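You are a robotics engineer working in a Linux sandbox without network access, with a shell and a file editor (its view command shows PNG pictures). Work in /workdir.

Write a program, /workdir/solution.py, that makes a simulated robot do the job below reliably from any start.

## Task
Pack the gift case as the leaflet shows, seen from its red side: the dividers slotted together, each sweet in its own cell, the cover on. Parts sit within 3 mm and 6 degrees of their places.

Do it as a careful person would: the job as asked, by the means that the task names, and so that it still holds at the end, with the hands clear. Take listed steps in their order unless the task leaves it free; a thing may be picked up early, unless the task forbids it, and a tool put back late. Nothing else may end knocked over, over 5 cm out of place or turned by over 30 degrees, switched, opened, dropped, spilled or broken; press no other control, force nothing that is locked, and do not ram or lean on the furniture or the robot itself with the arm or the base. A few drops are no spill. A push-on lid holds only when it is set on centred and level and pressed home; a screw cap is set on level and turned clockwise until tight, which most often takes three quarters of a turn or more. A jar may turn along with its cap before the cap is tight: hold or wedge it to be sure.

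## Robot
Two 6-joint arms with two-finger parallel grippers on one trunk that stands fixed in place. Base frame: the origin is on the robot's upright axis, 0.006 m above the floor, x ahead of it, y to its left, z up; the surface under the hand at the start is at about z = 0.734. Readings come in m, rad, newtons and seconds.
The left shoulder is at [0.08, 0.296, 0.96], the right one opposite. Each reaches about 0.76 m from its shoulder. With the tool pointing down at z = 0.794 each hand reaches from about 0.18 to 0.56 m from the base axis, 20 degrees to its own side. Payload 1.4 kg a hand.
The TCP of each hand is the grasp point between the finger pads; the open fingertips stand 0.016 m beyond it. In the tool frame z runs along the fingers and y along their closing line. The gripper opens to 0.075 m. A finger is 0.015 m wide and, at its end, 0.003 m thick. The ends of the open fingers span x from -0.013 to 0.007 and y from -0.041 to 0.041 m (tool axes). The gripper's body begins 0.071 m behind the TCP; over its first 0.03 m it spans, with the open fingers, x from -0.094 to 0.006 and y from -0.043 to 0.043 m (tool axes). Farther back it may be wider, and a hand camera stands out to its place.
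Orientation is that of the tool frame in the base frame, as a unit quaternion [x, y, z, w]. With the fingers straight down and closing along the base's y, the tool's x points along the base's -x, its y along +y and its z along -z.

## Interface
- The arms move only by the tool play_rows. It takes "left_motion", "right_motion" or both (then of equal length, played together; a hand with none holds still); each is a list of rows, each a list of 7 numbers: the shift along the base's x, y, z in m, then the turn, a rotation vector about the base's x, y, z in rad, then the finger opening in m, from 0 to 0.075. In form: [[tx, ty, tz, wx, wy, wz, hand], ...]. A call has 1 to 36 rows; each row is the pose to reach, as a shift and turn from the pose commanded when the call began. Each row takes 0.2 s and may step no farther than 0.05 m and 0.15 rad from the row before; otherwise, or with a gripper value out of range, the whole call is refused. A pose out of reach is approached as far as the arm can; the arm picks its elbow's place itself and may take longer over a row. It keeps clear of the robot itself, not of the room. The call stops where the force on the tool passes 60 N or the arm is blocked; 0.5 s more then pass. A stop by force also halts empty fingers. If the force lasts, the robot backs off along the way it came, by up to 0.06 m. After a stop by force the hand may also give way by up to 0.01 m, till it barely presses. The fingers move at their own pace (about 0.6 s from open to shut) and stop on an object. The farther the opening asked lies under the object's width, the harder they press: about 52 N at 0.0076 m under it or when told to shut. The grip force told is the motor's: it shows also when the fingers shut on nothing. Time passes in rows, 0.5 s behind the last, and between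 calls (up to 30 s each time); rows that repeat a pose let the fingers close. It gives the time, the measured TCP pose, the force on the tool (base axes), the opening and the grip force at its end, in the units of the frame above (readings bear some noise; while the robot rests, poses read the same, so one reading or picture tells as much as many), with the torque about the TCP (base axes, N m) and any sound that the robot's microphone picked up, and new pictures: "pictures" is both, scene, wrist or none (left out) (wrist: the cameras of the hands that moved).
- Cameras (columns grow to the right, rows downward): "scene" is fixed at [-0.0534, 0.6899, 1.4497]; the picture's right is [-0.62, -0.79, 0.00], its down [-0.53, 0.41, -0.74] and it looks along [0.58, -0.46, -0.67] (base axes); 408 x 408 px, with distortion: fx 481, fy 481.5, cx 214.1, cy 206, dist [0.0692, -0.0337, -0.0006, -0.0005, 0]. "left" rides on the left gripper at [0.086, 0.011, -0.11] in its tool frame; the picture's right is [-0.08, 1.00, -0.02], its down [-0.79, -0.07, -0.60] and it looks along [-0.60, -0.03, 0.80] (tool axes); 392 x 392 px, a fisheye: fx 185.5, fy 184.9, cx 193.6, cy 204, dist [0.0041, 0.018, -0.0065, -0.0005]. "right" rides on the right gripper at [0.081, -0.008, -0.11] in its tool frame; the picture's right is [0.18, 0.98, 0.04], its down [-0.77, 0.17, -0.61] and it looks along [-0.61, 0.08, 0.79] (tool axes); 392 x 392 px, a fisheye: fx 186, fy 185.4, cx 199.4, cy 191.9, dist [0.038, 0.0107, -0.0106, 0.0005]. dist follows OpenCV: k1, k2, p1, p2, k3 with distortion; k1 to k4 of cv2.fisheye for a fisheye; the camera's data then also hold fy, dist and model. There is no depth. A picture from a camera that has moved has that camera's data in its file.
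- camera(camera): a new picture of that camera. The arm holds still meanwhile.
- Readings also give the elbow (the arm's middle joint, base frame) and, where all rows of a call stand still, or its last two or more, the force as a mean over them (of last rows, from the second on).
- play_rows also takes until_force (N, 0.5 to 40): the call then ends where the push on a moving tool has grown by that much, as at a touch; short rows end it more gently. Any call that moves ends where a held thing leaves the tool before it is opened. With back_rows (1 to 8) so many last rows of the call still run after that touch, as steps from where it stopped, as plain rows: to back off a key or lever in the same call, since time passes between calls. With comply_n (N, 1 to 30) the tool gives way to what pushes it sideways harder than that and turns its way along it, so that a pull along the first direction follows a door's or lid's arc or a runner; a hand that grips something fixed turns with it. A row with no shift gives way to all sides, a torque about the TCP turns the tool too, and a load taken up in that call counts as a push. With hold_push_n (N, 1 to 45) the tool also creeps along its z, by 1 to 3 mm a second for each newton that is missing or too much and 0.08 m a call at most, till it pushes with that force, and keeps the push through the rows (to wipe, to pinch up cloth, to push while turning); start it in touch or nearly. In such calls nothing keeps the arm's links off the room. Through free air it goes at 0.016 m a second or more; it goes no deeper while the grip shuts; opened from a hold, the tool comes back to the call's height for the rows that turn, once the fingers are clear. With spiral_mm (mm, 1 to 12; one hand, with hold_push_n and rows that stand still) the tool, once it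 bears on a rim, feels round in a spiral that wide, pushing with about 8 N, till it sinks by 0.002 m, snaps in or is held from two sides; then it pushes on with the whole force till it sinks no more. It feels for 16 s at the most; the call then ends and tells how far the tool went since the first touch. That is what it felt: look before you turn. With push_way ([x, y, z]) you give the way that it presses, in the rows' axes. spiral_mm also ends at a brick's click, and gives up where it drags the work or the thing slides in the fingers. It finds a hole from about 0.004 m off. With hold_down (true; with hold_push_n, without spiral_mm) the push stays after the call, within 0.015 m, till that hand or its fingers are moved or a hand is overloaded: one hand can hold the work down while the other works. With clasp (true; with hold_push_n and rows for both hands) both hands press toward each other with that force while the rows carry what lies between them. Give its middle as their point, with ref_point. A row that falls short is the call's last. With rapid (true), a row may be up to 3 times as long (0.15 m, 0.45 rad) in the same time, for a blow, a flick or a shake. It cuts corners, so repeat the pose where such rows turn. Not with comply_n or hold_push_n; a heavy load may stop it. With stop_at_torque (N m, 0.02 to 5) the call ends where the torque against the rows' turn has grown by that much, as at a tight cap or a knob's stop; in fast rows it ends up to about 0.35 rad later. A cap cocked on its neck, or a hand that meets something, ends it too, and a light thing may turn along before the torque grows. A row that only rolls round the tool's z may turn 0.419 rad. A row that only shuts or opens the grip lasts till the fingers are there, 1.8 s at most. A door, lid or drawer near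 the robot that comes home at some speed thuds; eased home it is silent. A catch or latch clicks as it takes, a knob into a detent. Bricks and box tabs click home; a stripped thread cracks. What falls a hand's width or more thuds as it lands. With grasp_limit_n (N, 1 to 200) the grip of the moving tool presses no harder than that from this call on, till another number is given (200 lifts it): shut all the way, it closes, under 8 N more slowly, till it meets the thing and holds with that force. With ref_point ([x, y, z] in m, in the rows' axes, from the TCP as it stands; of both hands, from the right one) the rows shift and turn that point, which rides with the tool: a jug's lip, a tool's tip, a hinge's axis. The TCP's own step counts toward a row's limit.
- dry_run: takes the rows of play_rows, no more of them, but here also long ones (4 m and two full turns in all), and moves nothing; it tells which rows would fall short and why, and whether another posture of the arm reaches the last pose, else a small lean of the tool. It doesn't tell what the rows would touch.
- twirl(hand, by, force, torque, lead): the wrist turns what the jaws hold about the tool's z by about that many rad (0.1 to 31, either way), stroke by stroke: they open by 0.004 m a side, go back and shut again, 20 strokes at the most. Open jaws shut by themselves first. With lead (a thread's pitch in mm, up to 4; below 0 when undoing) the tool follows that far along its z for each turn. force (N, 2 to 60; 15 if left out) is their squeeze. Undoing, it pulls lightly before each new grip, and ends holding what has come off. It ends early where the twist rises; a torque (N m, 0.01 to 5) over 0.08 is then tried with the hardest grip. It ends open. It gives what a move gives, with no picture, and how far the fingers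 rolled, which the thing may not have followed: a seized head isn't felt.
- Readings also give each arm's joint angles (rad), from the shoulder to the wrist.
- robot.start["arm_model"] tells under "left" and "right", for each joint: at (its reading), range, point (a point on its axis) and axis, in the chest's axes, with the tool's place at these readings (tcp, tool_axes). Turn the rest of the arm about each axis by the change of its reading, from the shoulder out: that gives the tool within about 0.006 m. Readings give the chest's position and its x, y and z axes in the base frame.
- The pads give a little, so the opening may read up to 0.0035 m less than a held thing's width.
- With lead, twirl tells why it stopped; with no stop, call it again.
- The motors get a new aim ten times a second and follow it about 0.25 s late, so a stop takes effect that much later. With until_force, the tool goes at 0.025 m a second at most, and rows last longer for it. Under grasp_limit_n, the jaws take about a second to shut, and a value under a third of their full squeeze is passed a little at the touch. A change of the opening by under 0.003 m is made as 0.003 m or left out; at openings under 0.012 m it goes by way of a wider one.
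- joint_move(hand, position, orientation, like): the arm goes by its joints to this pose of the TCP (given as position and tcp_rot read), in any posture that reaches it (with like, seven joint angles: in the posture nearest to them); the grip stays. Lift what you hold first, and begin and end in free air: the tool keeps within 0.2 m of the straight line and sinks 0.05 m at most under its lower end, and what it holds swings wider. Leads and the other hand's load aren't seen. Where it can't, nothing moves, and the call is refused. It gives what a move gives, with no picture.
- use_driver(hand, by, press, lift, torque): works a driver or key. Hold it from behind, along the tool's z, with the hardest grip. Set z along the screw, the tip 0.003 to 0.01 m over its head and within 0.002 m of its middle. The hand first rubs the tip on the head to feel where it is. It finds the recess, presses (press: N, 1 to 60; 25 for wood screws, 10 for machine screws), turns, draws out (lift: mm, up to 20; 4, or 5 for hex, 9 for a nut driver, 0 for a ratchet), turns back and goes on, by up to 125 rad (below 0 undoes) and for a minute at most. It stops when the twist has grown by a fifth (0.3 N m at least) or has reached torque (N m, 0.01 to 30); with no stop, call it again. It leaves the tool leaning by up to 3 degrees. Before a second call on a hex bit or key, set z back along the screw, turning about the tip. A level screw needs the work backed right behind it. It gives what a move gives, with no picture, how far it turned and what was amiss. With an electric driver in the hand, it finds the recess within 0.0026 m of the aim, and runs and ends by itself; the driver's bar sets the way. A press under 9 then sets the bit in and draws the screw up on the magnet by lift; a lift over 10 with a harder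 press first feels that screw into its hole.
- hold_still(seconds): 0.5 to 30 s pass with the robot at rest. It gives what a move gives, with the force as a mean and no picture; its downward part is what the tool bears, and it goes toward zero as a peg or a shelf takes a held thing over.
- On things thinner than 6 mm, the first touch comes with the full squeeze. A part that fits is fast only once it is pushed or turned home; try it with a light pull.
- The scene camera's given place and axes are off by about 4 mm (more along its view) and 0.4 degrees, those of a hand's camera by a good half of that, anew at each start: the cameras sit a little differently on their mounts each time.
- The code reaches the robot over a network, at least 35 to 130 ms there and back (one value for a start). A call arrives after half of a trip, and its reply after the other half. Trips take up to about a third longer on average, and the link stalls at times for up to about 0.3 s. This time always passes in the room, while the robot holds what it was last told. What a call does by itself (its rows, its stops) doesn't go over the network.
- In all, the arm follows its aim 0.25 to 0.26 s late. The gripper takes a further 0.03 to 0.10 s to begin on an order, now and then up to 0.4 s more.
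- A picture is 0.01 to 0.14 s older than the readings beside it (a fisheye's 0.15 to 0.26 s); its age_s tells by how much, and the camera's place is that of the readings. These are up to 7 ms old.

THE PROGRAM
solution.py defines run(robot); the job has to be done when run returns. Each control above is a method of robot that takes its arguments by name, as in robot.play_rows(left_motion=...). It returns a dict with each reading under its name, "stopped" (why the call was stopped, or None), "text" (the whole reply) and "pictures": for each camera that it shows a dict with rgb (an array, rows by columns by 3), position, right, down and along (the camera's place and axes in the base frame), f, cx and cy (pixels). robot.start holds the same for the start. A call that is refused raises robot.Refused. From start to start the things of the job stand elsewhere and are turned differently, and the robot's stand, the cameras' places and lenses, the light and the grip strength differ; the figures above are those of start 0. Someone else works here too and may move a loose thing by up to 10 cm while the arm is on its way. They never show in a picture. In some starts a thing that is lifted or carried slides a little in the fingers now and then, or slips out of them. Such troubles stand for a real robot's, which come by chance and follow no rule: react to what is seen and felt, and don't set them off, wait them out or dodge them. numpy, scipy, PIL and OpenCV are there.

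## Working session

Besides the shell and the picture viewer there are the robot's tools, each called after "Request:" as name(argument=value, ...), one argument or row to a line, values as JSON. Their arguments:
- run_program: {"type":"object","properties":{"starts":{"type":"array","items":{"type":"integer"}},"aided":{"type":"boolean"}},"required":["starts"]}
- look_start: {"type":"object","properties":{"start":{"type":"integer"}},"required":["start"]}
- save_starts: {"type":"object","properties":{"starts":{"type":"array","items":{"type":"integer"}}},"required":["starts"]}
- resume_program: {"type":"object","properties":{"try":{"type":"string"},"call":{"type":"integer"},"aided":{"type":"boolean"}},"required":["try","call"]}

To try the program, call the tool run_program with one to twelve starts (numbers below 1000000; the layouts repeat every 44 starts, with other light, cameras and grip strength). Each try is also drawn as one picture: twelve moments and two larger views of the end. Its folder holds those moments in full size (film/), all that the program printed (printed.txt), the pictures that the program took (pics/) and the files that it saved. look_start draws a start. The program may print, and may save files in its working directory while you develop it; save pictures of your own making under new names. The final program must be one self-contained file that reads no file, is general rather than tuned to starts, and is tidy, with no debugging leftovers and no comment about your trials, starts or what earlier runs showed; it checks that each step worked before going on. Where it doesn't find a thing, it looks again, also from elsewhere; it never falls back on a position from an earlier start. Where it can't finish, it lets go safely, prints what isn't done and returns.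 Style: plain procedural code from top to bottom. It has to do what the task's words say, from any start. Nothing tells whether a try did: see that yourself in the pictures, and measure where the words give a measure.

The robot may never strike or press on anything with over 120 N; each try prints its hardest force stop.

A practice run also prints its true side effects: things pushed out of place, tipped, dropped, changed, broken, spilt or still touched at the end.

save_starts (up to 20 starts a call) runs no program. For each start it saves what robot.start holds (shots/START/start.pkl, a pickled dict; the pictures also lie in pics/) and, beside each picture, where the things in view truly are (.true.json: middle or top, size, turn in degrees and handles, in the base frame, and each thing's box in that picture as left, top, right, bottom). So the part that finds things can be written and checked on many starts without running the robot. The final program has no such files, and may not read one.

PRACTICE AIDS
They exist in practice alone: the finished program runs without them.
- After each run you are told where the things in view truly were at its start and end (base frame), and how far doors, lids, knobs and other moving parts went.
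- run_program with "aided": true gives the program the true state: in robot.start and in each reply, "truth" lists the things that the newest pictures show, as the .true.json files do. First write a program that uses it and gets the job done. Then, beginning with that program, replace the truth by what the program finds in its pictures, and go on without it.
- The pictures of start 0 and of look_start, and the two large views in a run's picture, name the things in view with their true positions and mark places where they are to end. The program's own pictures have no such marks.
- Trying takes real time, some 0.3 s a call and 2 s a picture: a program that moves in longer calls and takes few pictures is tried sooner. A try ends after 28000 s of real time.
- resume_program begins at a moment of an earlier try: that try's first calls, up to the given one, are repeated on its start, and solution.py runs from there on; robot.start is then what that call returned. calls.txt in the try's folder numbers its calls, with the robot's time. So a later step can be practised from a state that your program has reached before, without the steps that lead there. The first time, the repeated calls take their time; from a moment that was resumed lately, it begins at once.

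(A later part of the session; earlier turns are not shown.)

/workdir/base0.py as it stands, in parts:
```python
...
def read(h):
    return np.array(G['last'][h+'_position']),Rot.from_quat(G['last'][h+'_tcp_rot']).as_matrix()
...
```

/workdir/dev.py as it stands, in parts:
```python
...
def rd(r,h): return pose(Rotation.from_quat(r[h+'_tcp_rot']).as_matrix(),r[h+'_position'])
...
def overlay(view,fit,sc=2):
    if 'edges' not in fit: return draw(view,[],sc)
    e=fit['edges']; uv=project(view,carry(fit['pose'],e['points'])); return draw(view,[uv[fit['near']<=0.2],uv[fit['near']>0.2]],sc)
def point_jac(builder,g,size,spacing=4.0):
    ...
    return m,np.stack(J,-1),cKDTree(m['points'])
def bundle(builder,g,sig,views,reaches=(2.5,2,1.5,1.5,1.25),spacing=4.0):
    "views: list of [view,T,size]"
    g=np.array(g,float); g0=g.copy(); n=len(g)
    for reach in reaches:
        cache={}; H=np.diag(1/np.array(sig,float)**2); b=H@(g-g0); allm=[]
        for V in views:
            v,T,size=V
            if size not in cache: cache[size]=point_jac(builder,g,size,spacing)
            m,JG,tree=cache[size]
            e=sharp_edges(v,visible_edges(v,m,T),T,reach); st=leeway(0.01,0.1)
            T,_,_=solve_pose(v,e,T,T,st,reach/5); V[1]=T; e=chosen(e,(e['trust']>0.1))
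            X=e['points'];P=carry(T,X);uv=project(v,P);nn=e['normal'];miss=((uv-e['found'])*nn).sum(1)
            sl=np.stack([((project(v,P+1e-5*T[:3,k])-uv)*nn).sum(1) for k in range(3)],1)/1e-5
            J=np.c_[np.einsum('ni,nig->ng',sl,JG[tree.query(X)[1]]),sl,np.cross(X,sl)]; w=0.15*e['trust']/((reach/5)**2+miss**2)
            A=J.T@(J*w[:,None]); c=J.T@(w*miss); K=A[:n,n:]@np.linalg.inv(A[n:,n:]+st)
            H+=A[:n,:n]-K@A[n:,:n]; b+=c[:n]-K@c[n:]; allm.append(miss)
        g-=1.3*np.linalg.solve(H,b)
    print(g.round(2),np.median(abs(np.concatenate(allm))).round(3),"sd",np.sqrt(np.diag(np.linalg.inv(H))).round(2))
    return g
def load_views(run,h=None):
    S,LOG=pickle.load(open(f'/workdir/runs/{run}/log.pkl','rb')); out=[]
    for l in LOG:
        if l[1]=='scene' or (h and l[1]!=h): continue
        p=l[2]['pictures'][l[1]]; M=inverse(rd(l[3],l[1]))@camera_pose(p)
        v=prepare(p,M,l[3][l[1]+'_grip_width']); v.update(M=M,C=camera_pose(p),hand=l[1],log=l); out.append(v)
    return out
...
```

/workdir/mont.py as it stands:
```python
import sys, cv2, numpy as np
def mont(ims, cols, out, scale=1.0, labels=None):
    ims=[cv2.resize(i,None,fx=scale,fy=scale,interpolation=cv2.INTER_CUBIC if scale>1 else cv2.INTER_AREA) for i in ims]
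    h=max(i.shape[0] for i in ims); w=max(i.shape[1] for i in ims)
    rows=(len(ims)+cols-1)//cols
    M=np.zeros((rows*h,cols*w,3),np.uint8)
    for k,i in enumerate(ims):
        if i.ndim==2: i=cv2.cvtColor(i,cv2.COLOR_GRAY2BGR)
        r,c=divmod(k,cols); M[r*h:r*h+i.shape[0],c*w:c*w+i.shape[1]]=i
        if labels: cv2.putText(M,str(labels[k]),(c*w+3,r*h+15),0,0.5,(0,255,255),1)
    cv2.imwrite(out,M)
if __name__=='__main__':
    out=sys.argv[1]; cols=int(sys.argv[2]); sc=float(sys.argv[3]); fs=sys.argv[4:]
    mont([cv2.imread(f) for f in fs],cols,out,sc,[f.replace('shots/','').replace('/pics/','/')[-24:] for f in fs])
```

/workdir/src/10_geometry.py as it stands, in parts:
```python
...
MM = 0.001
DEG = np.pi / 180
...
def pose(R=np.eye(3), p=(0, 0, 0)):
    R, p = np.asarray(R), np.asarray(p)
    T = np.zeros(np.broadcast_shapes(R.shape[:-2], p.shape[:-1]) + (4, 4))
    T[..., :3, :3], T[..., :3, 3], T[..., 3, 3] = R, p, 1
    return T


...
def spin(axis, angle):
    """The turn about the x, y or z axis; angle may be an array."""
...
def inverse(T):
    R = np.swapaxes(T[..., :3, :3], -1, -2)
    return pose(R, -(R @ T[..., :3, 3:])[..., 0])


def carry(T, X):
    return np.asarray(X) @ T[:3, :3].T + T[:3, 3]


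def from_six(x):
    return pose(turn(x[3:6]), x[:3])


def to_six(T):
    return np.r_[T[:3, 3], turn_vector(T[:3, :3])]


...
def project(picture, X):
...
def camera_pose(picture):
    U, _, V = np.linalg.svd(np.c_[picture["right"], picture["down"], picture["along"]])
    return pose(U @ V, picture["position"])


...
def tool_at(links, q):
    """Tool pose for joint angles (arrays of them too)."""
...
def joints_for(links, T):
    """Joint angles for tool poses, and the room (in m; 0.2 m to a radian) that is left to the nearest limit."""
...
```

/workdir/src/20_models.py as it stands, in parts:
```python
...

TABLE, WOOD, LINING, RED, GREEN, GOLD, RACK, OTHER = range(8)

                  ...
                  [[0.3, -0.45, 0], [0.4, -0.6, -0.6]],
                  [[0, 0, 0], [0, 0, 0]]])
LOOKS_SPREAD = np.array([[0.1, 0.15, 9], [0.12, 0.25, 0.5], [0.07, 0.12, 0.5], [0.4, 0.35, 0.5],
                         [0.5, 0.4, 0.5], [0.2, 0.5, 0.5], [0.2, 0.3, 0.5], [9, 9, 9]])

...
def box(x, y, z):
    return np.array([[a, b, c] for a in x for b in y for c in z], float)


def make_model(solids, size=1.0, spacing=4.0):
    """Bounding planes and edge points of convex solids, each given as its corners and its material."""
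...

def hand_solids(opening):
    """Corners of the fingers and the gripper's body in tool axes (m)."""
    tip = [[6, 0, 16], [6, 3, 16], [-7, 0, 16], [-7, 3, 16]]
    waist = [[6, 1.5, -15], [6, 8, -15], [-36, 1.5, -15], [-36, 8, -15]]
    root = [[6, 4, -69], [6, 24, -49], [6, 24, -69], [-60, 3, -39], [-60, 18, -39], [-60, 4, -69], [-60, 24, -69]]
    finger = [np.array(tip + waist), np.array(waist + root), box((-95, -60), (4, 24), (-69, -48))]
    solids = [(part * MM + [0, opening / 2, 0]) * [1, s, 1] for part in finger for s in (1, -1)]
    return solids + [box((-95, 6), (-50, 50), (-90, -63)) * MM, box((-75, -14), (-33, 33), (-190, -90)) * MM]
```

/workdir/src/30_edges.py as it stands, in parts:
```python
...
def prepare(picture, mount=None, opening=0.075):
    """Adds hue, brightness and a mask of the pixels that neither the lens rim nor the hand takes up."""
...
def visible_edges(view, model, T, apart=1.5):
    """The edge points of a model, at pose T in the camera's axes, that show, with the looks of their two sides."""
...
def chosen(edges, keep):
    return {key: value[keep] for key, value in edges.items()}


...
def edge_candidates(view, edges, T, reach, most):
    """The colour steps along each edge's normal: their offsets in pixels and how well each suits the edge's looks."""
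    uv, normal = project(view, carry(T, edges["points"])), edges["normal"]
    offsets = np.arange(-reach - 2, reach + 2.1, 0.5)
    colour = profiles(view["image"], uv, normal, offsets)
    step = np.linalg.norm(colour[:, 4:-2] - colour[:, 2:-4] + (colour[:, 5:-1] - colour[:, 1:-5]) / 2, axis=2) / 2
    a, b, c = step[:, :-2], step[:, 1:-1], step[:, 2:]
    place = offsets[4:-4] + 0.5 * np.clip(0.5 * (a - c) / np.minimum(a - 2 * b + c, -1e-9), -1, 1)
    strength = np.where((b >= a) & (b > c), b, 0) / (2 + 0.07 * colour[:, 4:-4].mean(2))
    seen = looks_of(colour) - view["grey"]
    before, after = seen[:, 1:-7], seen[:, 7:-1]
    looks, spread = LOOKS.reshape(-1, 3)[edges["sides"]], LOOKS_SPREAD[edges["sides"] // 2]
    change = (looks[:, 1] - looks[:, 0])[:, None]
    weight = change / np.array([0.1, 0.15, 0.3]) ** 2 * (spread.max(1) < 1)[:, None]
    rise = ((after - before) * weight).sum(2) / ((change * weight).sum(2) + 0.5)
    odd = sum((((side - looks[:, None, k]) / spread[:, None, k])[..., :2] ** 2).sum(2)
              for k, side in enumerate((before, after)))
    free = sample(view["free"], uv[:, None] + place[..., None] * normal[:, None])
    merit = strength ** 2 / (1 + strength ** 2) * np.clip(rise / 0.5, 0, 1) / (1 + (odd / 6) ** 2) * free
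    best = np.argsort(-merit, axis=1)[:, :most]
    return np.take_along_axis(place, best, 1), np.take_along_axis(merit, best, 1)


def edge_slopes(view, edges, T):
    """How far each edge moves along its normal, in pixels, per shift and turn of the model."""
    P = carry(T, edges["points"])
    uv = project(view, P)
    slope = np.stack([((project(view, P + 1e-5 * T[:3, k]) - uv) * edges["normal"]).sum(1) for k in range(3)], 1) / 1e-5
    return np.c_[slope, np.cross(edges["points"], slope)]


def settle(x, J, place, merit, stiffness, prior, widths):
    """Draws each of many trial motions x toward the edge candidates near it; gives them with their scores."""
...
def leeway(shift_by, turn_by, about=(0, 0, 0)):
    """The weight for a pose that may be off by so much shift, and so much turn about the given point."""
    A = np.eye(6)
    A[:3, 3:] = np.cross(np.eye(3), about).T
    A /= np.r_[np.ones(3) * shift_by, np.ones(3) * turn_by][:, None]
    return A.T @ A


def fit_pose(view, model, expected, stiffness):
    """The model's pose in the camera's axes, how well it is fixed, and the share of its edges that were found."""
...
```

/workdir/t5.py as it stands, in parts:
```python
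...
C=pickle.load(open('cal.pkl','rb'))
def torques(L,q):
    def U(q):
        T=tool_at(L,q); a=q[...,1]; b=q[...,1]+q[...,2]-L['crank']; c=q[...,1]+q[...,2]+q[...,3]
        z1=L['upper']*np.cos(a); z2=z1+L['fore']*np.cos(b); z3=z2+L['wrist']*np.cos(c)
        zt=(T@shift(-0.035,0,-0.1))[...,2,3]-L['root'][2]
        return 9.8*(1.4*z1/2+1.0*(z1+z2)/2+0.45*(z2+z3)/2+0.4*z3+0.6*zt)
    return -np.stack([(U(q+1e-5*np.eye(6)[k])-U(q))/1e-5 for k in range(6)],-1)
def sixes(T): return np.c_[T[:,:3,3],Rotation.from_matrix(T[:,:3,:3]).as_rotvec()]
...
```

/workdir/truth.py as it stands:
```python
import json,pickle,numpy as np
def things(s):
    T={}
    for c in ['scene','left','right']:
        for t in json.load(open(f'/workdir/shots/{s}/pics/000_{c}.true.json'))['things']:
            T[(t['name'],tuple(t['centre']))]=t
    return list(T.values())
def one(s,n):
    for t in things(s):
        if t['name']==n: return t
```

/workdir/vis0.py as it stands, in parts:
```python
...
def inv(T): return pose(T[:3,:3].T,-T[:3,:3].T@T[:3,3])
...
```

Request:
run_program(
  starts=[24],
  aided=true,
)

```text
start 24: the program ran to its end; ended at 72 s after 48 calls; force stops 0; side effects: none; picture: runs/008_start24/film.png
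truly, at the start (base frame, m): green divider middle [0.27, -0.294, 0.759], turned -102.0 degrees; gold divider middle [0.331, -0.306, 0.759], turned -102.0 degrees; green divider middle [0.3, -0.3, 0.759], turned -102.0 degrees; gold divider middle [0.361, -0.313, 0.759], turned -102.0 degrees; beehive sweet middle [0.52, 0.219, 0.762], turned -84.0 degrees; punch cake middle [0.574, 0.092, 0.76], turned -163.0 degrees; jam biscuit middle [0.456, 0.236, 0.758], turned 60.0 degrees; rum ball middle [0.599, 0.141, 0.761], turned 156.0 degrees; marzipan dome middle [0.49, 0.104, 0.761], turned -57.0 degrees; punch cake middle [0.433, 0.173, 0.76], turned -71.0 degrees; jam biscuit middle [0.579, 0.232, 0.758], turned -35.0 degrees; rum ball middle [0.438, 0.113, 0.761], turned -43.0 degrees; beehive sweet middle [0.521, 0.151, 0.762], turned -148.0 degrees; clear cover middle [0.517, -0.342, 0.767], turned 160.0 degrees; divider rack middle [0.315, -0.303, 0.749], turned -102.0 degrees; gift case middle [0.477, -0.072, 0.756], turned -96.0 degrees
truly, at the end (base frame, m): green divider middle [0.27, -0.294, 0.759], turned -102.0 degrees; gold divider middle [0.331, -0.306, 0.759], turned -102.0 degrees; green divider middle [0.3, -0.3, 0.759], turned -102.0 degrees; gold divider middle [0.361, -0.313, 0.759], turned -102.0 degrees; beehive sweet middle [0.52, 0.219, 0.762], turned -84.0 degrees; punch cake middle [0.574, 0.092, 0.76], turned -163.0 degrees; jam biscuit middle [0.456, 0.236, 0.758], turned 60.0 degrees; rum ball middle [0.599, 0.141, 0.761], turned 156.0 degrees; marzipan dome middle [0.49, 0.104, 0.761], turned -57.0 degrees; punch cake middle [0.433, 0.173, 0.76], turned -71.0 degrees; jam biscuit middle [0.579, 0.232, 0.758], turned -35.0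 degrees; rum ball middle [0.438, 0.113, 0.761], turned -43.0 degrees; beehive sweet middle [0.521, 0.151, 0.762], turned -148.0 degrees; clear cover middle [0.517, -0.342, 0.767], turned 160.0 degrees; gift case middle [0.477, -0.072, 0.756], turned -96.0 degrees; divider rack middle [0.315, -0.303, 0.749], turned -102.0 degrees
 [ 0. -1. 10. -5.  1.  1.] [-2.5, -2.1, -0.3] 34.1
degauss [-0.8  0.2  2.8] [ 1. -4. -4.  9.  1. -0.] [-1.0, -0.4, -0.8] 38.3
degauss [-0.6 -0.7  1. ] [-2. -8.  8. -1. -1.  1.] [-1.6, 0.0, -0.3] 42.5
degauss [-1.4 -0.1 -1.1] [ 0. -4. 11. -7. -3. -0.] [-1.3, -0.6, -0.4] 46.8
ax0 0.5 [-1.1  0.9  0.2] [ 1. -3.  4. -1. -3. -0.] [-6.4, -4.1, -0.3] 47.6
ax0 1 [1.  0.9 1.2] [ 0. -1. -6.  2. -3. -0.] [-2.5, 0.0, 0.5] 48.5
ax0 1.5 [1.  1.  1.3] [ 0. -1. -6.  2. -3. -0.] [-2.1, -1.0, 0.4] 49.4
ax0 2 [2.  1.5 0.9] [  0.   6. -15.   4.  -3.  -0.] [-1.6, -1.2, 0.6] 50.2
ax0 3 [3.3 1.8 1.8] [ -2.  11. -30.  13.  -3.  -0.] [5.1, 3.2, 1.1] 51.0
ax0 4 [3.4 2.1 1. ] [  0.  18. -37.  16.  -3.  -0.] [-3.5, -1.8, 0.1] 51.9
ax0 3 [3.7 1.9 1.2] [ -2.  17. -36.  14.  -3.  -2.] [1.0, 0.4, 1.4] 52.7
ax0 2 [ 2.   0.6 -1. ] [ -2.  17. -27.  14.  -3.  -2.] [3.4, 2.4, 0.3] 53.5
ax0 1 [ 0.9  0.8 -2.5] [  0.  17. -20.  11.  -3.  -2.] [1.7, 0.1, 0.4] 54.4
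ax0 0 [-0.2  0.7 -3.2] [  1.  15. -15.   9.  -3.  -2.] [2.1, 0.2, -0.2] 55.2
ax1 0.5 [-0.2  0.7 -3.3] [  0.  15. -15.   9.  -3.  -2.] [1.8, 0.9, -0.7] 56.0
ax1 1 [ 0.   0.3 -2.9] [  0.  13. -11.   6.  -3.  -2.] [5.7, 3.7, -0.1] 56.9
ax1 1.5 [-0.5  1.9 -3.5] [  3.  13. -11.   6.  -3.  -0.] [4.7, 2.6, 0.9] 57.7
ax1 2 [-0.7  1.8 -3.8] [  3.  15. -11.   6.  -3.  -0.] [1.1, -0.8, -0.4] 58.5
ax1 3 [-0.3  2.1 -3. ] [  3.  15. -16.   9.  -3.   1.] [-5.0, -2.2, -0.7] 59.4
ax1 4 [-0.6  3.  -2.6] [  5.  15. -16.   7.  -3.   1.] [-0.7, 0.1, 0.1] 60.2
ax1 3 [-0.4  2.6 -2.6] [  3.  15. -16.   7.  -3.   1.] [-0.6, -0.3, -0.3] 61.1
ax1 2 [-0.1  2.1 -2.6] [  3.  13. -15.   7.  -3.   1.] [1.7, 2.1, -0.7] 61.9
ax1 1 [-0.2  1.5 -2.8] [  1.  13. -13.   7.  -3.   1.] [1.8, 0.7, 0.2] 62.7
ax1 0 [-0.9  0.5 -3.3] [ 1. 11. -8.  6. -3.  1.] [1.2, 0.2, 0.2] 63.5
ax2 0.5 [-0.8  0.1 -3. ] [ 0. 11. -8.  7. -3. -0.] [1.2, 0.3, -0.4] 64.4
ax2 1 [-0.9  0.3 -3.2] [ 0. 11. -8.  6. -3. -0.] [0.7, 1.8, -1.2] 65.2
ax2 1.5 [-1.6  2.  -2.3] [ 5. 10. -8.  6. -3. -0.] [6.3, 3.2, 0.2] 66.0
ax2 2 [-1.7 -0.1 -2.5] [ 0. 11. -9. 13. -3. -0.] [-1.9, -0.6, -1.4] 66.8
ax2 3 [-1.5  0.2 -2.4] [ 1. 10. -9. 11. -3. -0.] [0.1, 0.5, -0.2] 67.7
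ax2 4 [-1.4  0.1 -0.1] [ 1.  4. -9. 13. -3. -0.] [-0.5, 0.2, 0.2] 68.5
ax2 3 [-1.6 -0.2 -0.2] [ 0.  6. -9. 14. -3. -0.] [-0.4, 0.2, 0.3] 69.4
ax2 2 [-1.6 -0.2 -0.2] [ 0.  6. -9. 14. -3. -0.] [-1.2, 0.2, 0.3] 70.2
ax2 1 [-1.7  0.3 -0.3] [ 1.  6. -9. 13. -3. -0.] [0.0, -0.1, -0.3] 71.0
ax2 0 [-1.2  0.2 -0.3] [ 1.  6. -9. 11. -3. -0.] [-0.3, 0.5, 0.0] 71.8
```

```bash
cd /workdir && head -50 runs/008_start24/printed.txt
```

```text
[ 0.4959  0.8768  1.0337  1.1833  1.4829 -1.0728]
jm [ 0.2 -1.8  1.4] [ 0. -6.  4. -0.  8.  3.] [-4.2, -2.4, -1.1] 1.3
clock: 1.3
left_position: [0.2691, 0.4529, 0.9874]
left_tcp_rot: [-0.002, 1.0, 0.008, 0.002]
left_ft_force: [0.4, 0.2, -0.6]
left_ft_torque: [0.02, 0.0, 0.03]
left_grip_width: 0.0749
left_gripper_force: 0.0
left_joint angles: [-0.536, 0.079, 0.0, 1.714, 1.339, 1.583, -0.534]
left_elbow: [0.0951, 0.321, 1.223]
right_position: [0.4802, -0.1018, 0.8614]
right_tcp_rot: [-0.705, 0.708, 0.031, 0.035]
right_ft_force: [-4.2, -2.4, -1.1]
right_ft_torque: [-0.02, -0.02, 0.0]
right_grip_width: 0.0749
right_gripper_force: 0.0
right_joint angles: [0.496, 0.871, 0.0, 1.038, 1.183, 1.491, -1.07]
right_elbow: [0.2549, -0.1939, 1.1299]
chest position: [-0.0002, -0.0, 0.96]
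chest axes: [[1.0, 0.0, 0.0], [0.0, 1.0, 0.0], [0.0, 0.0, 1.0]]
still [ 0.3 -1.8  1.5] [ 0. -6.  4. -1.  8.  3.] [-1.8, -1.3, -0.9] 2.2
still [ 0.3 -1.8  1.5] [ 0. -6.  4. -1.  8.  3.] [-1.4, -1.2, 0.2] 3.0
still [ 0.3 -1.8  1.5] [ 0. -6.  4. -1.  8.  3.] [-1.2, -1.1, 0.2] 3.8
hold [ 0.3 -1.8  1.5] [ 0. -6.  4. -1.  8.  3.] [-1.2, -0.5, 0.3] 7.5
hold [ 0.3 -1.8  1.5] [ 0. -6.  4. -1.  8.  3.] [-1.6, -0.8, -0.2] 11.1
side1 [-2.   0.5 -1.9] [ 5.  6. -3.  6.  6.  5.] [4.9, 3.1, 0.2] 13.3
side-1 [-0.3 -0.7  1.5] [ -2. -11.  13.  -8.  -5.  -2.] [-5.8, -3.0, -0.9] 15.7
side1 [-2.4 -1.5 -2. ] [ 1.  4. -1.  9.  4.  1.] [1.0, 1.0, -0.7] 17.9
side-1 [1.7 0.1 4. ] [ -4. -10.   1.  -3.  -5.  -2.] [-0.4, -0.7, 0.5] 20.1
degauss [-1.4 -0.8 -1.2] [ 0.  1.  3.  4. -1.  1.] [-6.4, -3.7, -1.2] 22.6
degauss [0.5 1.5 0.1] [ 3.  4. -9.  4.  1. -0.] [2.6, 0.6, -0.5] 25.0
degauss [-0.5 -0.1  0.6] [ 1. -3.  1.  2.  2. -2.] [-0.2, 0.3, 0.0] 27.4
degauss [-1.   1.  -1.7] [ 1.  3.  1. -1. -1.  5.] [-4.4, -2.4, -0.6] 29.9
degauss [-1.2 -0.9 -2.4] [ 0. -1. 10. -5.  1.  1.] [-2.5, -2.1, -0.3] 34.1
degauss [-0.8  0.2  2.8] [ 1. -4. -4.  9.  1. -0.] [-1.0, -0.4, -0.8] 38.3
degauss [-0.6 -0.7  1. ] [-2. -8.  8. -1. -1.  1.] [-1.6, 0.0, -0.3] 42.5
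degauss [-1.4 -0.1 -1.1] [ 0. -4. 11. -7. -3. -0.] [-1.3, -0.6, -0.4] 46.8
ax0 0.5 [-1.1  0.9  0.2] [ 1. -3.  4. -1. -3. -0.] [-6.4, -4.1, -0.3] 47.6
ax0 1 [1.  0.9 1.2] [ 0. -1. -6.  2. -3. -0.] [-2.5, 0.0, 0.5] 48.5
ax0 1.5 [1.  1.  1.3] [ 0. -1. -6.  2. -3. -0.] [-2.1, -1.0, 0.4] 49.4
ax0 2 [2.  1.5 0.9] [  0.   6. -15.   4.  -3.  -0.] [-1.6, -1.2, 0.6] 50.2
ax0 3 [3.3 1.8 1.8] [ -2.  11. -30.  13.  -3.  -0.] [5.1, 3.2, 1.1] 51.0
ax0 4 [3.4 2.1 1. ] [  0.  18. -37.  16.  -3.  -0.] [-3.5, -1.8, 0.1] 51.9
ax0 3 [3.7 1.9 1.2] [ -2.  17. -36.  14.  -3.  -2.] [1.0, 0.4, 1.4] 52.7
ax0 2 [ 2.   0.6 -1. ] [ -2.  17. -27.  14.  -3.  -2.] [3.4, 2.4, 0.3] 53.5
ax0 1 [ 0.9  0.8 -2.5] [  0.  17. -20.  11.  -3.  -2.] [1.7, 0.1, 0.4] 54.4
ax0 0 [-0.2  0.7 -3.2] [  1.  15. -15.   9.  -3.  -2.] [2.1, 0.2, -0.2] 55.2
ax1 0.5 [-0.2  0.7 -3.3] [  0.  15. -15.   9.  -3.  -2.] [1.8, 0.9, -0.7] 56.0
ax1 1 [ 0.   0.3 -2.9] [  0.  13. -11.   6.  -3.  -2.] [5.7, 3.7, -0.1] 56.9
```

```bash
cd /workdir && python3 - <<'EOF'
s=open('src/20_models.py').read()
s=s.replace('RACK, OTHER = range(8)','RACK, FINGER, OTHER = range(9)').replace('''                  [[0, 0, 0], [0, 0, 0]]])''','''                  [[0, 0, -1], [0, 0, -1]],
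                  [[0, 0, 0], [0, 0, 0]]])''').replace('[0.2, 0.3, 0.5], [9, 9, 9]','[0.2, 0.3, 0.5], [0.3, 0.3, 0], [9, 9, 9]').replace('[[0.1, 0.15, 9]','[[0.1, 0.15, 0.7]')
open('src/20_models.py','w').write(s)
s=open('src/30_edges.py').read()
s=s.replace('(spread.max(1) < 1)','(spread.sum(1) < 1.1)')
open('src/30_edges.py','w').write(s)
s=open('dev.py').read()
a=s.index('def bundle'); b=s.index('def load_views')
s=s[:a]+'''def bundle(builder,g,sig,views,reaches=(4,3,2,2,2),spacing=4.0,st=leeway(0.01,0.1)):
    "views: list of [view,T,size(,T0)]"
    g=np.array(g,float); g0=g.copy(); n=len(g)
    for reach in reaches:
        cache={}; H=np.diag(1/np.array(sig,float)**2); b=H@(g-g0); allm=[]
        for V in views:
            v,T,size=V[:3]; T0=V[3] if len(V)>3 else T
            if size not in cache: cache[size]=point_jac(builder,g,size,spacing)
            m,JG,tree=cache[size]
            e=visible_edges(v,m,T); e=chosen(e,e['alone']); J=edge_slopes(v,e,T); place,merit=edge_candidates(v,e,T,reach,2); pr=to_six(inverse(T)@T0)
            x=settle(np.zeros((1,6)),J,place,merit,st,pr,[reach*0.4]*5)[0][0]; V[1]=T@from_six(x)
            miss=(J@x)[:,None]-place; near=merit*np.exp(-0.5*(miss/(reach*0.4))**2); k=near.argmax(1); i=np.arange(len(k)); miss=miss[i,k]; w=near[i,k]/(near[i,k]+0.3)*0.1/(reach*0.2)**2
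            J=np.c_[np.einsum('ni,nig->ng',J[:,:3],JG[tree.query(e['points'])[1]]),J]
            A=J.T@(J*w[:,None]); c=J.T@(w*miss); K=A[:n,n:]@np.linalg.inv(A[n:,n:]+st)
            H+=A[:n,:n]-K@A[n:,:n]; b+=c[:n]-K@(c[n:]+st@(x-pr)); allm.append(miss[near[i,k]>0.1])
        g-=1.2*np.linalg.solve(H,b)
    print(g.round(2),np.median(abs(np.concatenate(allm))).round(3),"sd",np.sqrt(np.diag(np.linalg.inv(H))).round(2))
    return g
'''+s[b:]
open('dev.py','w').write(s)
EOF
cat > t9.py <<'EOF'
from dev import *
def builder(g):
    t0,t1,x0,x1=g
    tip=[[6,0,16],[6,t0,16],[x0,0,16],[x0,t0,16],[6,0,-12],[6,t1,-12],[x1,0,-12],[x1,t1,-12]]
    return [((np.array(tip,float)+[0,37.5,0])*[1,s,1],FINGER) for s in (1,-1)]+[(box((-40,7),(-50,50),(-14,-11.5)),OTHER)]
V=[]
g=[3,7.5,-7,-33]; m=make_model(builder(g),1,1.5)
for s in range(44):
    S=pickle.load(open(f'shots/{s}/start.pkl','rb'))
    for h in ['left','right']:
        v=prepare(S['pictures'][h]); T0=inverse(camera_pose(v))@rd(S,h); st=leeway(0.0025,0.25*DEG,inverse(T0)[:3,3])
        f=fit_pose(v,m,T0,st); V.append([v,f['pose'],1,T0])
g=bundle(builder,g,[2,2,2,4],V,spacing=1.5,st=st); m=make_model(builder(g),1,1.5); ims=[];E=[]
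for v,T,_,T0 in V:
    f=fit_pose(v,m,T0,leeway(0.0025,0.25*DEG,inverse(T0)[:3,3])); E.append(np.r_[(inverse(f['pose'])-inverse(T0))[:3,3]*1000,f['share']])
    c=project(v,carry(f['pose'],[0,0,5*MM])).astype(int)*4; ims.append(overlay(v,f,4)[c[1]-120:c[1]+160,c[0]-360:c[0]+360])
E=np.array(E); print(E.mean(0),E.std(0),E.min(0),E.max(0))
mont([ims[k] for k in list(np.argsort(E[:,3])[:3])+[0,1,2]],2,'v/a.png')
EOF
python3 t9.py
```

```text
[  2.65   7.67  -4.41 -31.02] 0.097 sd [0.09 0.09 0.43 2.65]
[-0.181  0.122  0.905  0.848] [1.972 1.784 2.368 0.169] [-5.11  -3.146 -5.113  0.344] [4.11  4.021 6.149 1.   ]/workdir/src/30_edges.py:100: RuntimeWarning: divide by zero encountered in divide
  odd = sum((((side - looks[:, None, k]) / spread[:, None, k])[..., :2] ** 2).sum(2)
/workdir/src/30_edges.py:100: RuntimeWarning: invalid value encountered in divide
  odd = sum((((side - looks[:, None, k]) / spread[:, None, k])[..., :2] ** 2).sum(2)
```

View /workdir/v/a.png

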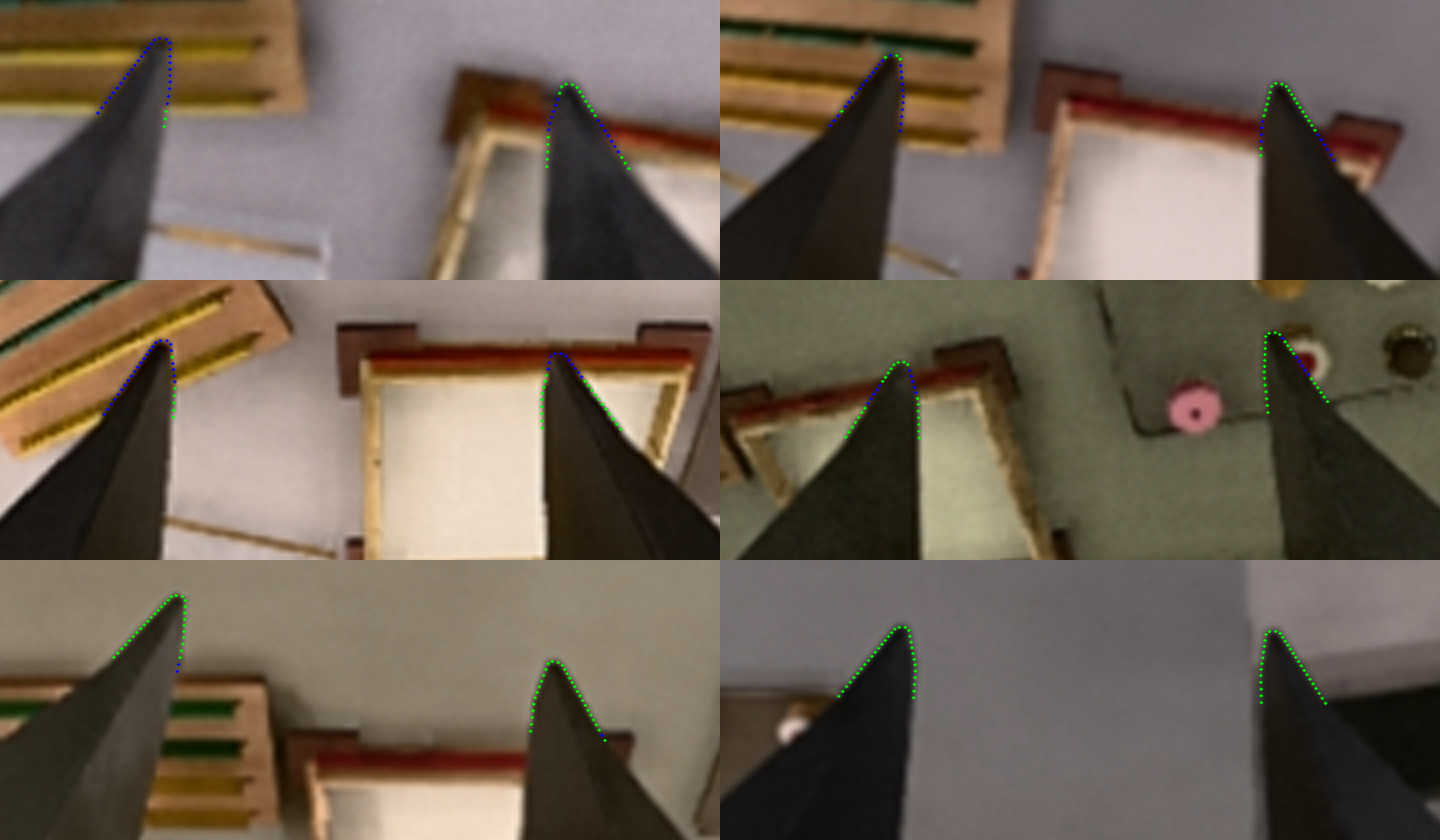

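```bash
cd /workdir && sed -i 's/\[0.3, 0.3, 0\], \[9/[0.3, 0.3, 0.3], [9/' src/20_models.py && python3 - <<'EOF'
s=open('src/20_models.py').read()
s=s.replace('''def hand_solids(opening):''','''def fingertip_solids(opening):
    """The last 28 mm of both fingers in tool axes; the opening is in mm."""
    tip = np.r_[box((6, -4.4), (0, 2.65), [16]), box((6, -31), (0, 7.7), [-12])] + [0, opening / 2, 0]
    return [(tip * [1, s, 1], FINGER) for s in (1, -1)] + [(box((-40, 7), (-50, 50), (-14, -11.5)), OTHER)]


def hand_solids(opening):''')
open('src/20_models.py','w').write(s)
EOF
cat > t7.py <<'EOF'
exec(open('t5.py').read().split('for key,D')[0])
fm=make_model(fingertip_solids(75),1,1.5)
for key,D in C.items():
    L,M,W=D['L'],D['M'],D['W']; R=D['R']; ok=np.array([r['fit']['share']>0.4 for r in R]); ok[0]=0
    S,LOG=pickle.load(open(f'runs/007_start{key[0]}/log.pkl','rb')); P=[l[2]['pictures'][key[1]] for l in LOG if l[1]==key[1]]
    Ms=[inverse(fit_pose(prepare(dict(P[0],rgb=np.mean([p['rgb'] for p in PP],0))),fm,inverse(M),leeway(0.0025,0.2*DEG,M[:3,3]))['pose']) for PP in (P[:4],P[4:8],P)]
    Cs=np.array([r['C'] for r in R]); F=np.array([r['fit']['pose'] for r in R]); q=joints_for(L,Cs@inverse(M))[0]; tau=torques(L,q)
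    back=np.tanh(np.diff(q,axis=0,prepend=q[:1])/0.01)*np.radians([-0.125,0,0,0,-0.05,0])
    print(key,*[(m-M)[:3,3]*1000 for m in Ms])
    for free in (0,1):
        def res(x,full=False):
            dq=x[:6]+x[6:12]*(tau-tau.mean(0))+back
            FF=F.copy(); FF[:,:3,3]*=1+x[30]
            T=tool_at(L,q+dq)@from_six(x[18:24]*[free,free,free,1,1,1])
            E=inverse(T)@W@from_six(x[24:30])@inverse(FF)@inverse(Ms[2])
            Rb=pose((spin('z',-q[:,0]*L['side'])@T)[:,:3,:3])
            e=(sixes(Rb@E@inverse(Rb))*[1000,1000,1000,57.3,57.3,57.3])[ok]
            if full: return e
            return np.r_[(e*[1,1,1,3,3,3]).ravel()*2,x[:6]/[.01,.01,.01,.04,.04,.04],x[6:12]/0.005,x[12:18]/0.06,x[18:21]/0.01,x[21:24]/0.005,x[24:27]/0.01,x[27:30]/0.02,x[30]/0.005]
        o=least_squares(res,np.zeros(31),loss='soft_l1'); e=res(o.x,True); d=np.degrees(o.x)
        print('  %.0f'%o.cost,'off',d[:6],'flex',d[7:11],'tcp',o.x[18:21]*1000,'W',(o.x[24:30]*[1000,1000,1000,57,57,57]).round(1),o.x[30].round(4))
EOF
python3 t7.py
```

```text
(0, 'right') [-0.25  0.2  -2.13] [-0.22  0.22 -2.01] [-0.21  0.2  -2.05]
  126 off [-0.05  0.23  0.1  -1.89 -0.58  4.24] flex [-0.01  0.19  0.46  0.31] tcp [-0.  0.  0.] W [ 8.4  6.3 -2.5  0.4  0.4  0.1] 0.0011
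  120 off [-0.04 -0.04  0.22 -1.6  -0.57  4.24] flex [0.02 0.13 0.19 0.01] tcp [-0.24 -0.15 -3.17] W [6.5 4.7 1.1 0.4 0.5 0.1] 0.0031
(0, 'left') [ 1.06 -1.72 -1.41] [ 1.2  -1.65 -1.73] [ 1.16 -1.67 -1.74]
  170 off [-0.11  0.23  0.82  1.19 -1.18 -0.35] flex [ 0.03 -0.15  1.12  0.62] tcp [-0. -0.  0.] W [-9.5 -2.  -5.9 -0.3  0.8  0. ] 0.0055
  161 off [-0.1  -0.04  1.2   1.39 -1.21 -0.52] flex [ 0.06 -0.11  0.93  0.19] tcp [-1.05 -0.21 -2.67] W [-12.1  -0.6  -2.9  -0.2   1.1  -0. ] 0.0045
(7, 'right') [-1.53  1.65  0.94] [-1.53  1.67  0.85] [-1.53  1.67  0.97]
  54 off [ 0.11  0.11  0.05 -1.97  0.56  2.33] flex [-0.05  0.23  0.37  0.62] tcp [-0.  0. -0.] W [ 6.6  0.6 -2.9 -0.   0.4 -0.1] -0.0069
  43 off [ 0.12 -0.03 -0.18 -1.7   0.54  2.49] flex [0.01 0.11 0.11 0.04] tcp [ 0.   -0.42 -3.71] W [ 7.   0.5  1.2  0.1  0.4 -0.1] 0.0003
(7, 'left') [1.99 2.85 1.52] [1.95 2.89 1.28] [1.99 2.88 1.34]
  64 off [0.23 0.68 0.41 1.24 2.43 0.77] flex [0.03 0.14 0.78 0.66] tcp [-0. -0. -0.] W [-7.2  5.6 -6.9 -0.1  0.6  0.6] -0.0054
  57 off [0.23 0.54 0.34 1.4  2.47 0.57] flex [0.04 0.04 0.48 0.07] tcp [ 0.09 -0.19 -2.62] W [-7.3  5.8 -3.7 -0.1  0.5  0.6] -0.0015
(14, 'right') [-1.11  0.83  4.69] [-1.08  0.8   4.6 ] [-1.09  0.83  4.7 ]
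  54 off [ 0.11  1.04  0.13 -0.09  1.09  3.  ] flex [-0.01  0.06  0.68  0.33] tcp [-0.  0.  0.] W [-3.  -0.2 -7.8  0.1  0.6 -0.6] -0.0074
  47 off [0.11 0.87 0.08 0.08 1.1  3.06] flex [ 0.   -0.05  0.47  0.  ] tcp [ 0.26 -0.17 -2.52] W [-3.  -0.3 -5.   0.1  0.6 -0.7] -0.0029
(14, 'left') [ 1.71  0.29 -0.04] [1.71 0.29 0.  ] [ 1.7   0.29 -0.08]
  44 off [-0.02  0.55 -0.08 -0.99  0.38  1.26] flex [-0.03 -0.02  0.47  0.81] tcp [-0. -0. -0.] W [ 4.4 -0.2 -4.  -0.1  0.5 -0.4] -0.0076
  34 off [-0.02  0.17 -0.1  -0.74  0.38  0.8 ] flex [-0.01 -0.12  0.23  0.15] tcp [ 0.08 -0.37 -3.19] W [ 3.9 -0.1  1.1 -0.2  0.4 -0.4] -0.0017
(27, 'right') [-2.22  1.96  0.32] [-2.25  1.99  0.32] [-2.23  1.97  0.3 ]
  54 off [-0.18  0.93 -0.05 -0.28 -1.23  2.27] flex [-0.   -0.04  0.74  0.14] tcp [-0. -0. -0.] W [-3.5  6.9 -4.5  0.7  0.7 -0.3] -0.0075
  47 off [-0.16  0.58  0.12 -0.12 -1.23  2.4 ] flex [ 0.03 -0.19  0.51 -0.03] tcp [ 0.54 -0.27 -2.63] W [-4.2  6.4 -1.7  0.7  0.7 -0.3] -0.0008
(27, 'left') [ 1.28 -2.   -0.77] [ 1.29 -1.98 -0.64] [ 1.27 -1.99 -0.66]
  56 off [-0.04  0.75 -0.02  0.02  0.77 -4.78] flex [0.02 0.14 0.64 0.68] tcp [0. 0. 0.] W [-3.7  3.2 -7.1 -0.2  1.  -0.4] -0.0046
  47 off [-0.04  0.39  0.1   0.07  0.76 -4.79] flex [0.03 0.02 0.43 0.08] tcp [ 0.1   0.03 -3.02] W [-3.8  3.2 -2.9 -0.2  0.9 -0.3] 0.0
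(20, 'right') [ 1.42 -1.43  0.12] [ 1.51 -1.39 -0.06] [ 1.48 -1.39  0.09]
  67 off [-0.    1.32  0.24 -4.34  0.01  2.81] flex [-0.02  0.24  0.42  0.75] tcp [ 0. -0. -0.] W [ 13.4   1.5 -13.1  -0.3   0.8   0.3] -0.0073
  63 off [-0.    0.95  0.37 -4.16  0.02  2.56] flex [0.01 0.16 0.27 0.17] tcp [-0.19  0.28 -2.14] W [12.7  1.2 -9.4 -0.3  0.8  0.3] -0.0056
(20, 'left') [1.56 0.87 0.16] [ 1.61  0.89 -0.09] [1.56 0.89 0.08]
  148 off [ 0.03  0.36  0.31  0.42 -0.21 -4.56] flex [0.12 0.15 0.46 0.21] tcp [ 0. -0. -0.] W [-6.7  1.  -1.7 -0.3  0.9  0.1] -0.0056
  142 off [ 0.06  0.27  0.4   0.73 -0.22 -4.99] flex [0.12 0.1  0.27 0.09] tcp [-0.65 -0.2  -2.76] W [-8.8  2.2  0.8 -0.2  1.2  0. ] -0.0044
(23, 'right') [-0.25  0.52 -1.06] [-0.26  0.52 -1.07] [-0.25  0.5  -1.08]
  78 off [-0.01  0.48 -0.27  0.21 -0.28 -1.47] flex [0.06 0.16 0.39 0.99] tcp [ 0. -0.  0.] W [-1.1 -1.1 -2.1 -0.2  0.4  0.1] -0.0067
  76 off [-0.01  0.28 -0.32  0.35 -0.25 -2.11] flex [0.07 0.12 0.31 0.5 ] tcp [-0.2   0.59 -0.87] W [-1.2 -1.3  0.4 -0.2  0.3  0.1] -0.0066
(23, 'left') [-3.36 -2.25  3.77] [-3.34 -2.25  3.75] [-3.37 -2.26  3.79]
  48 off [-0.35  0.9   0.46 -1.5  -2.53 -2.27] flex [0.03 0.21 0.26 0.52] tcp [ 0. -0. -0.] W [ 0.2 -7.7 -8.7 -0.5  0.3 -0.5] -0.0029
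  43 off [-0.36  0.6   0.47 -1.13 -2.52 -2.74] flex [0.07 0.06 0.12 0.13] tcp [-0.29 -0.34 -2.55] W [-1.2 -6.4 -4.2 -0.5  0.4 -0.5] -0.0021
```

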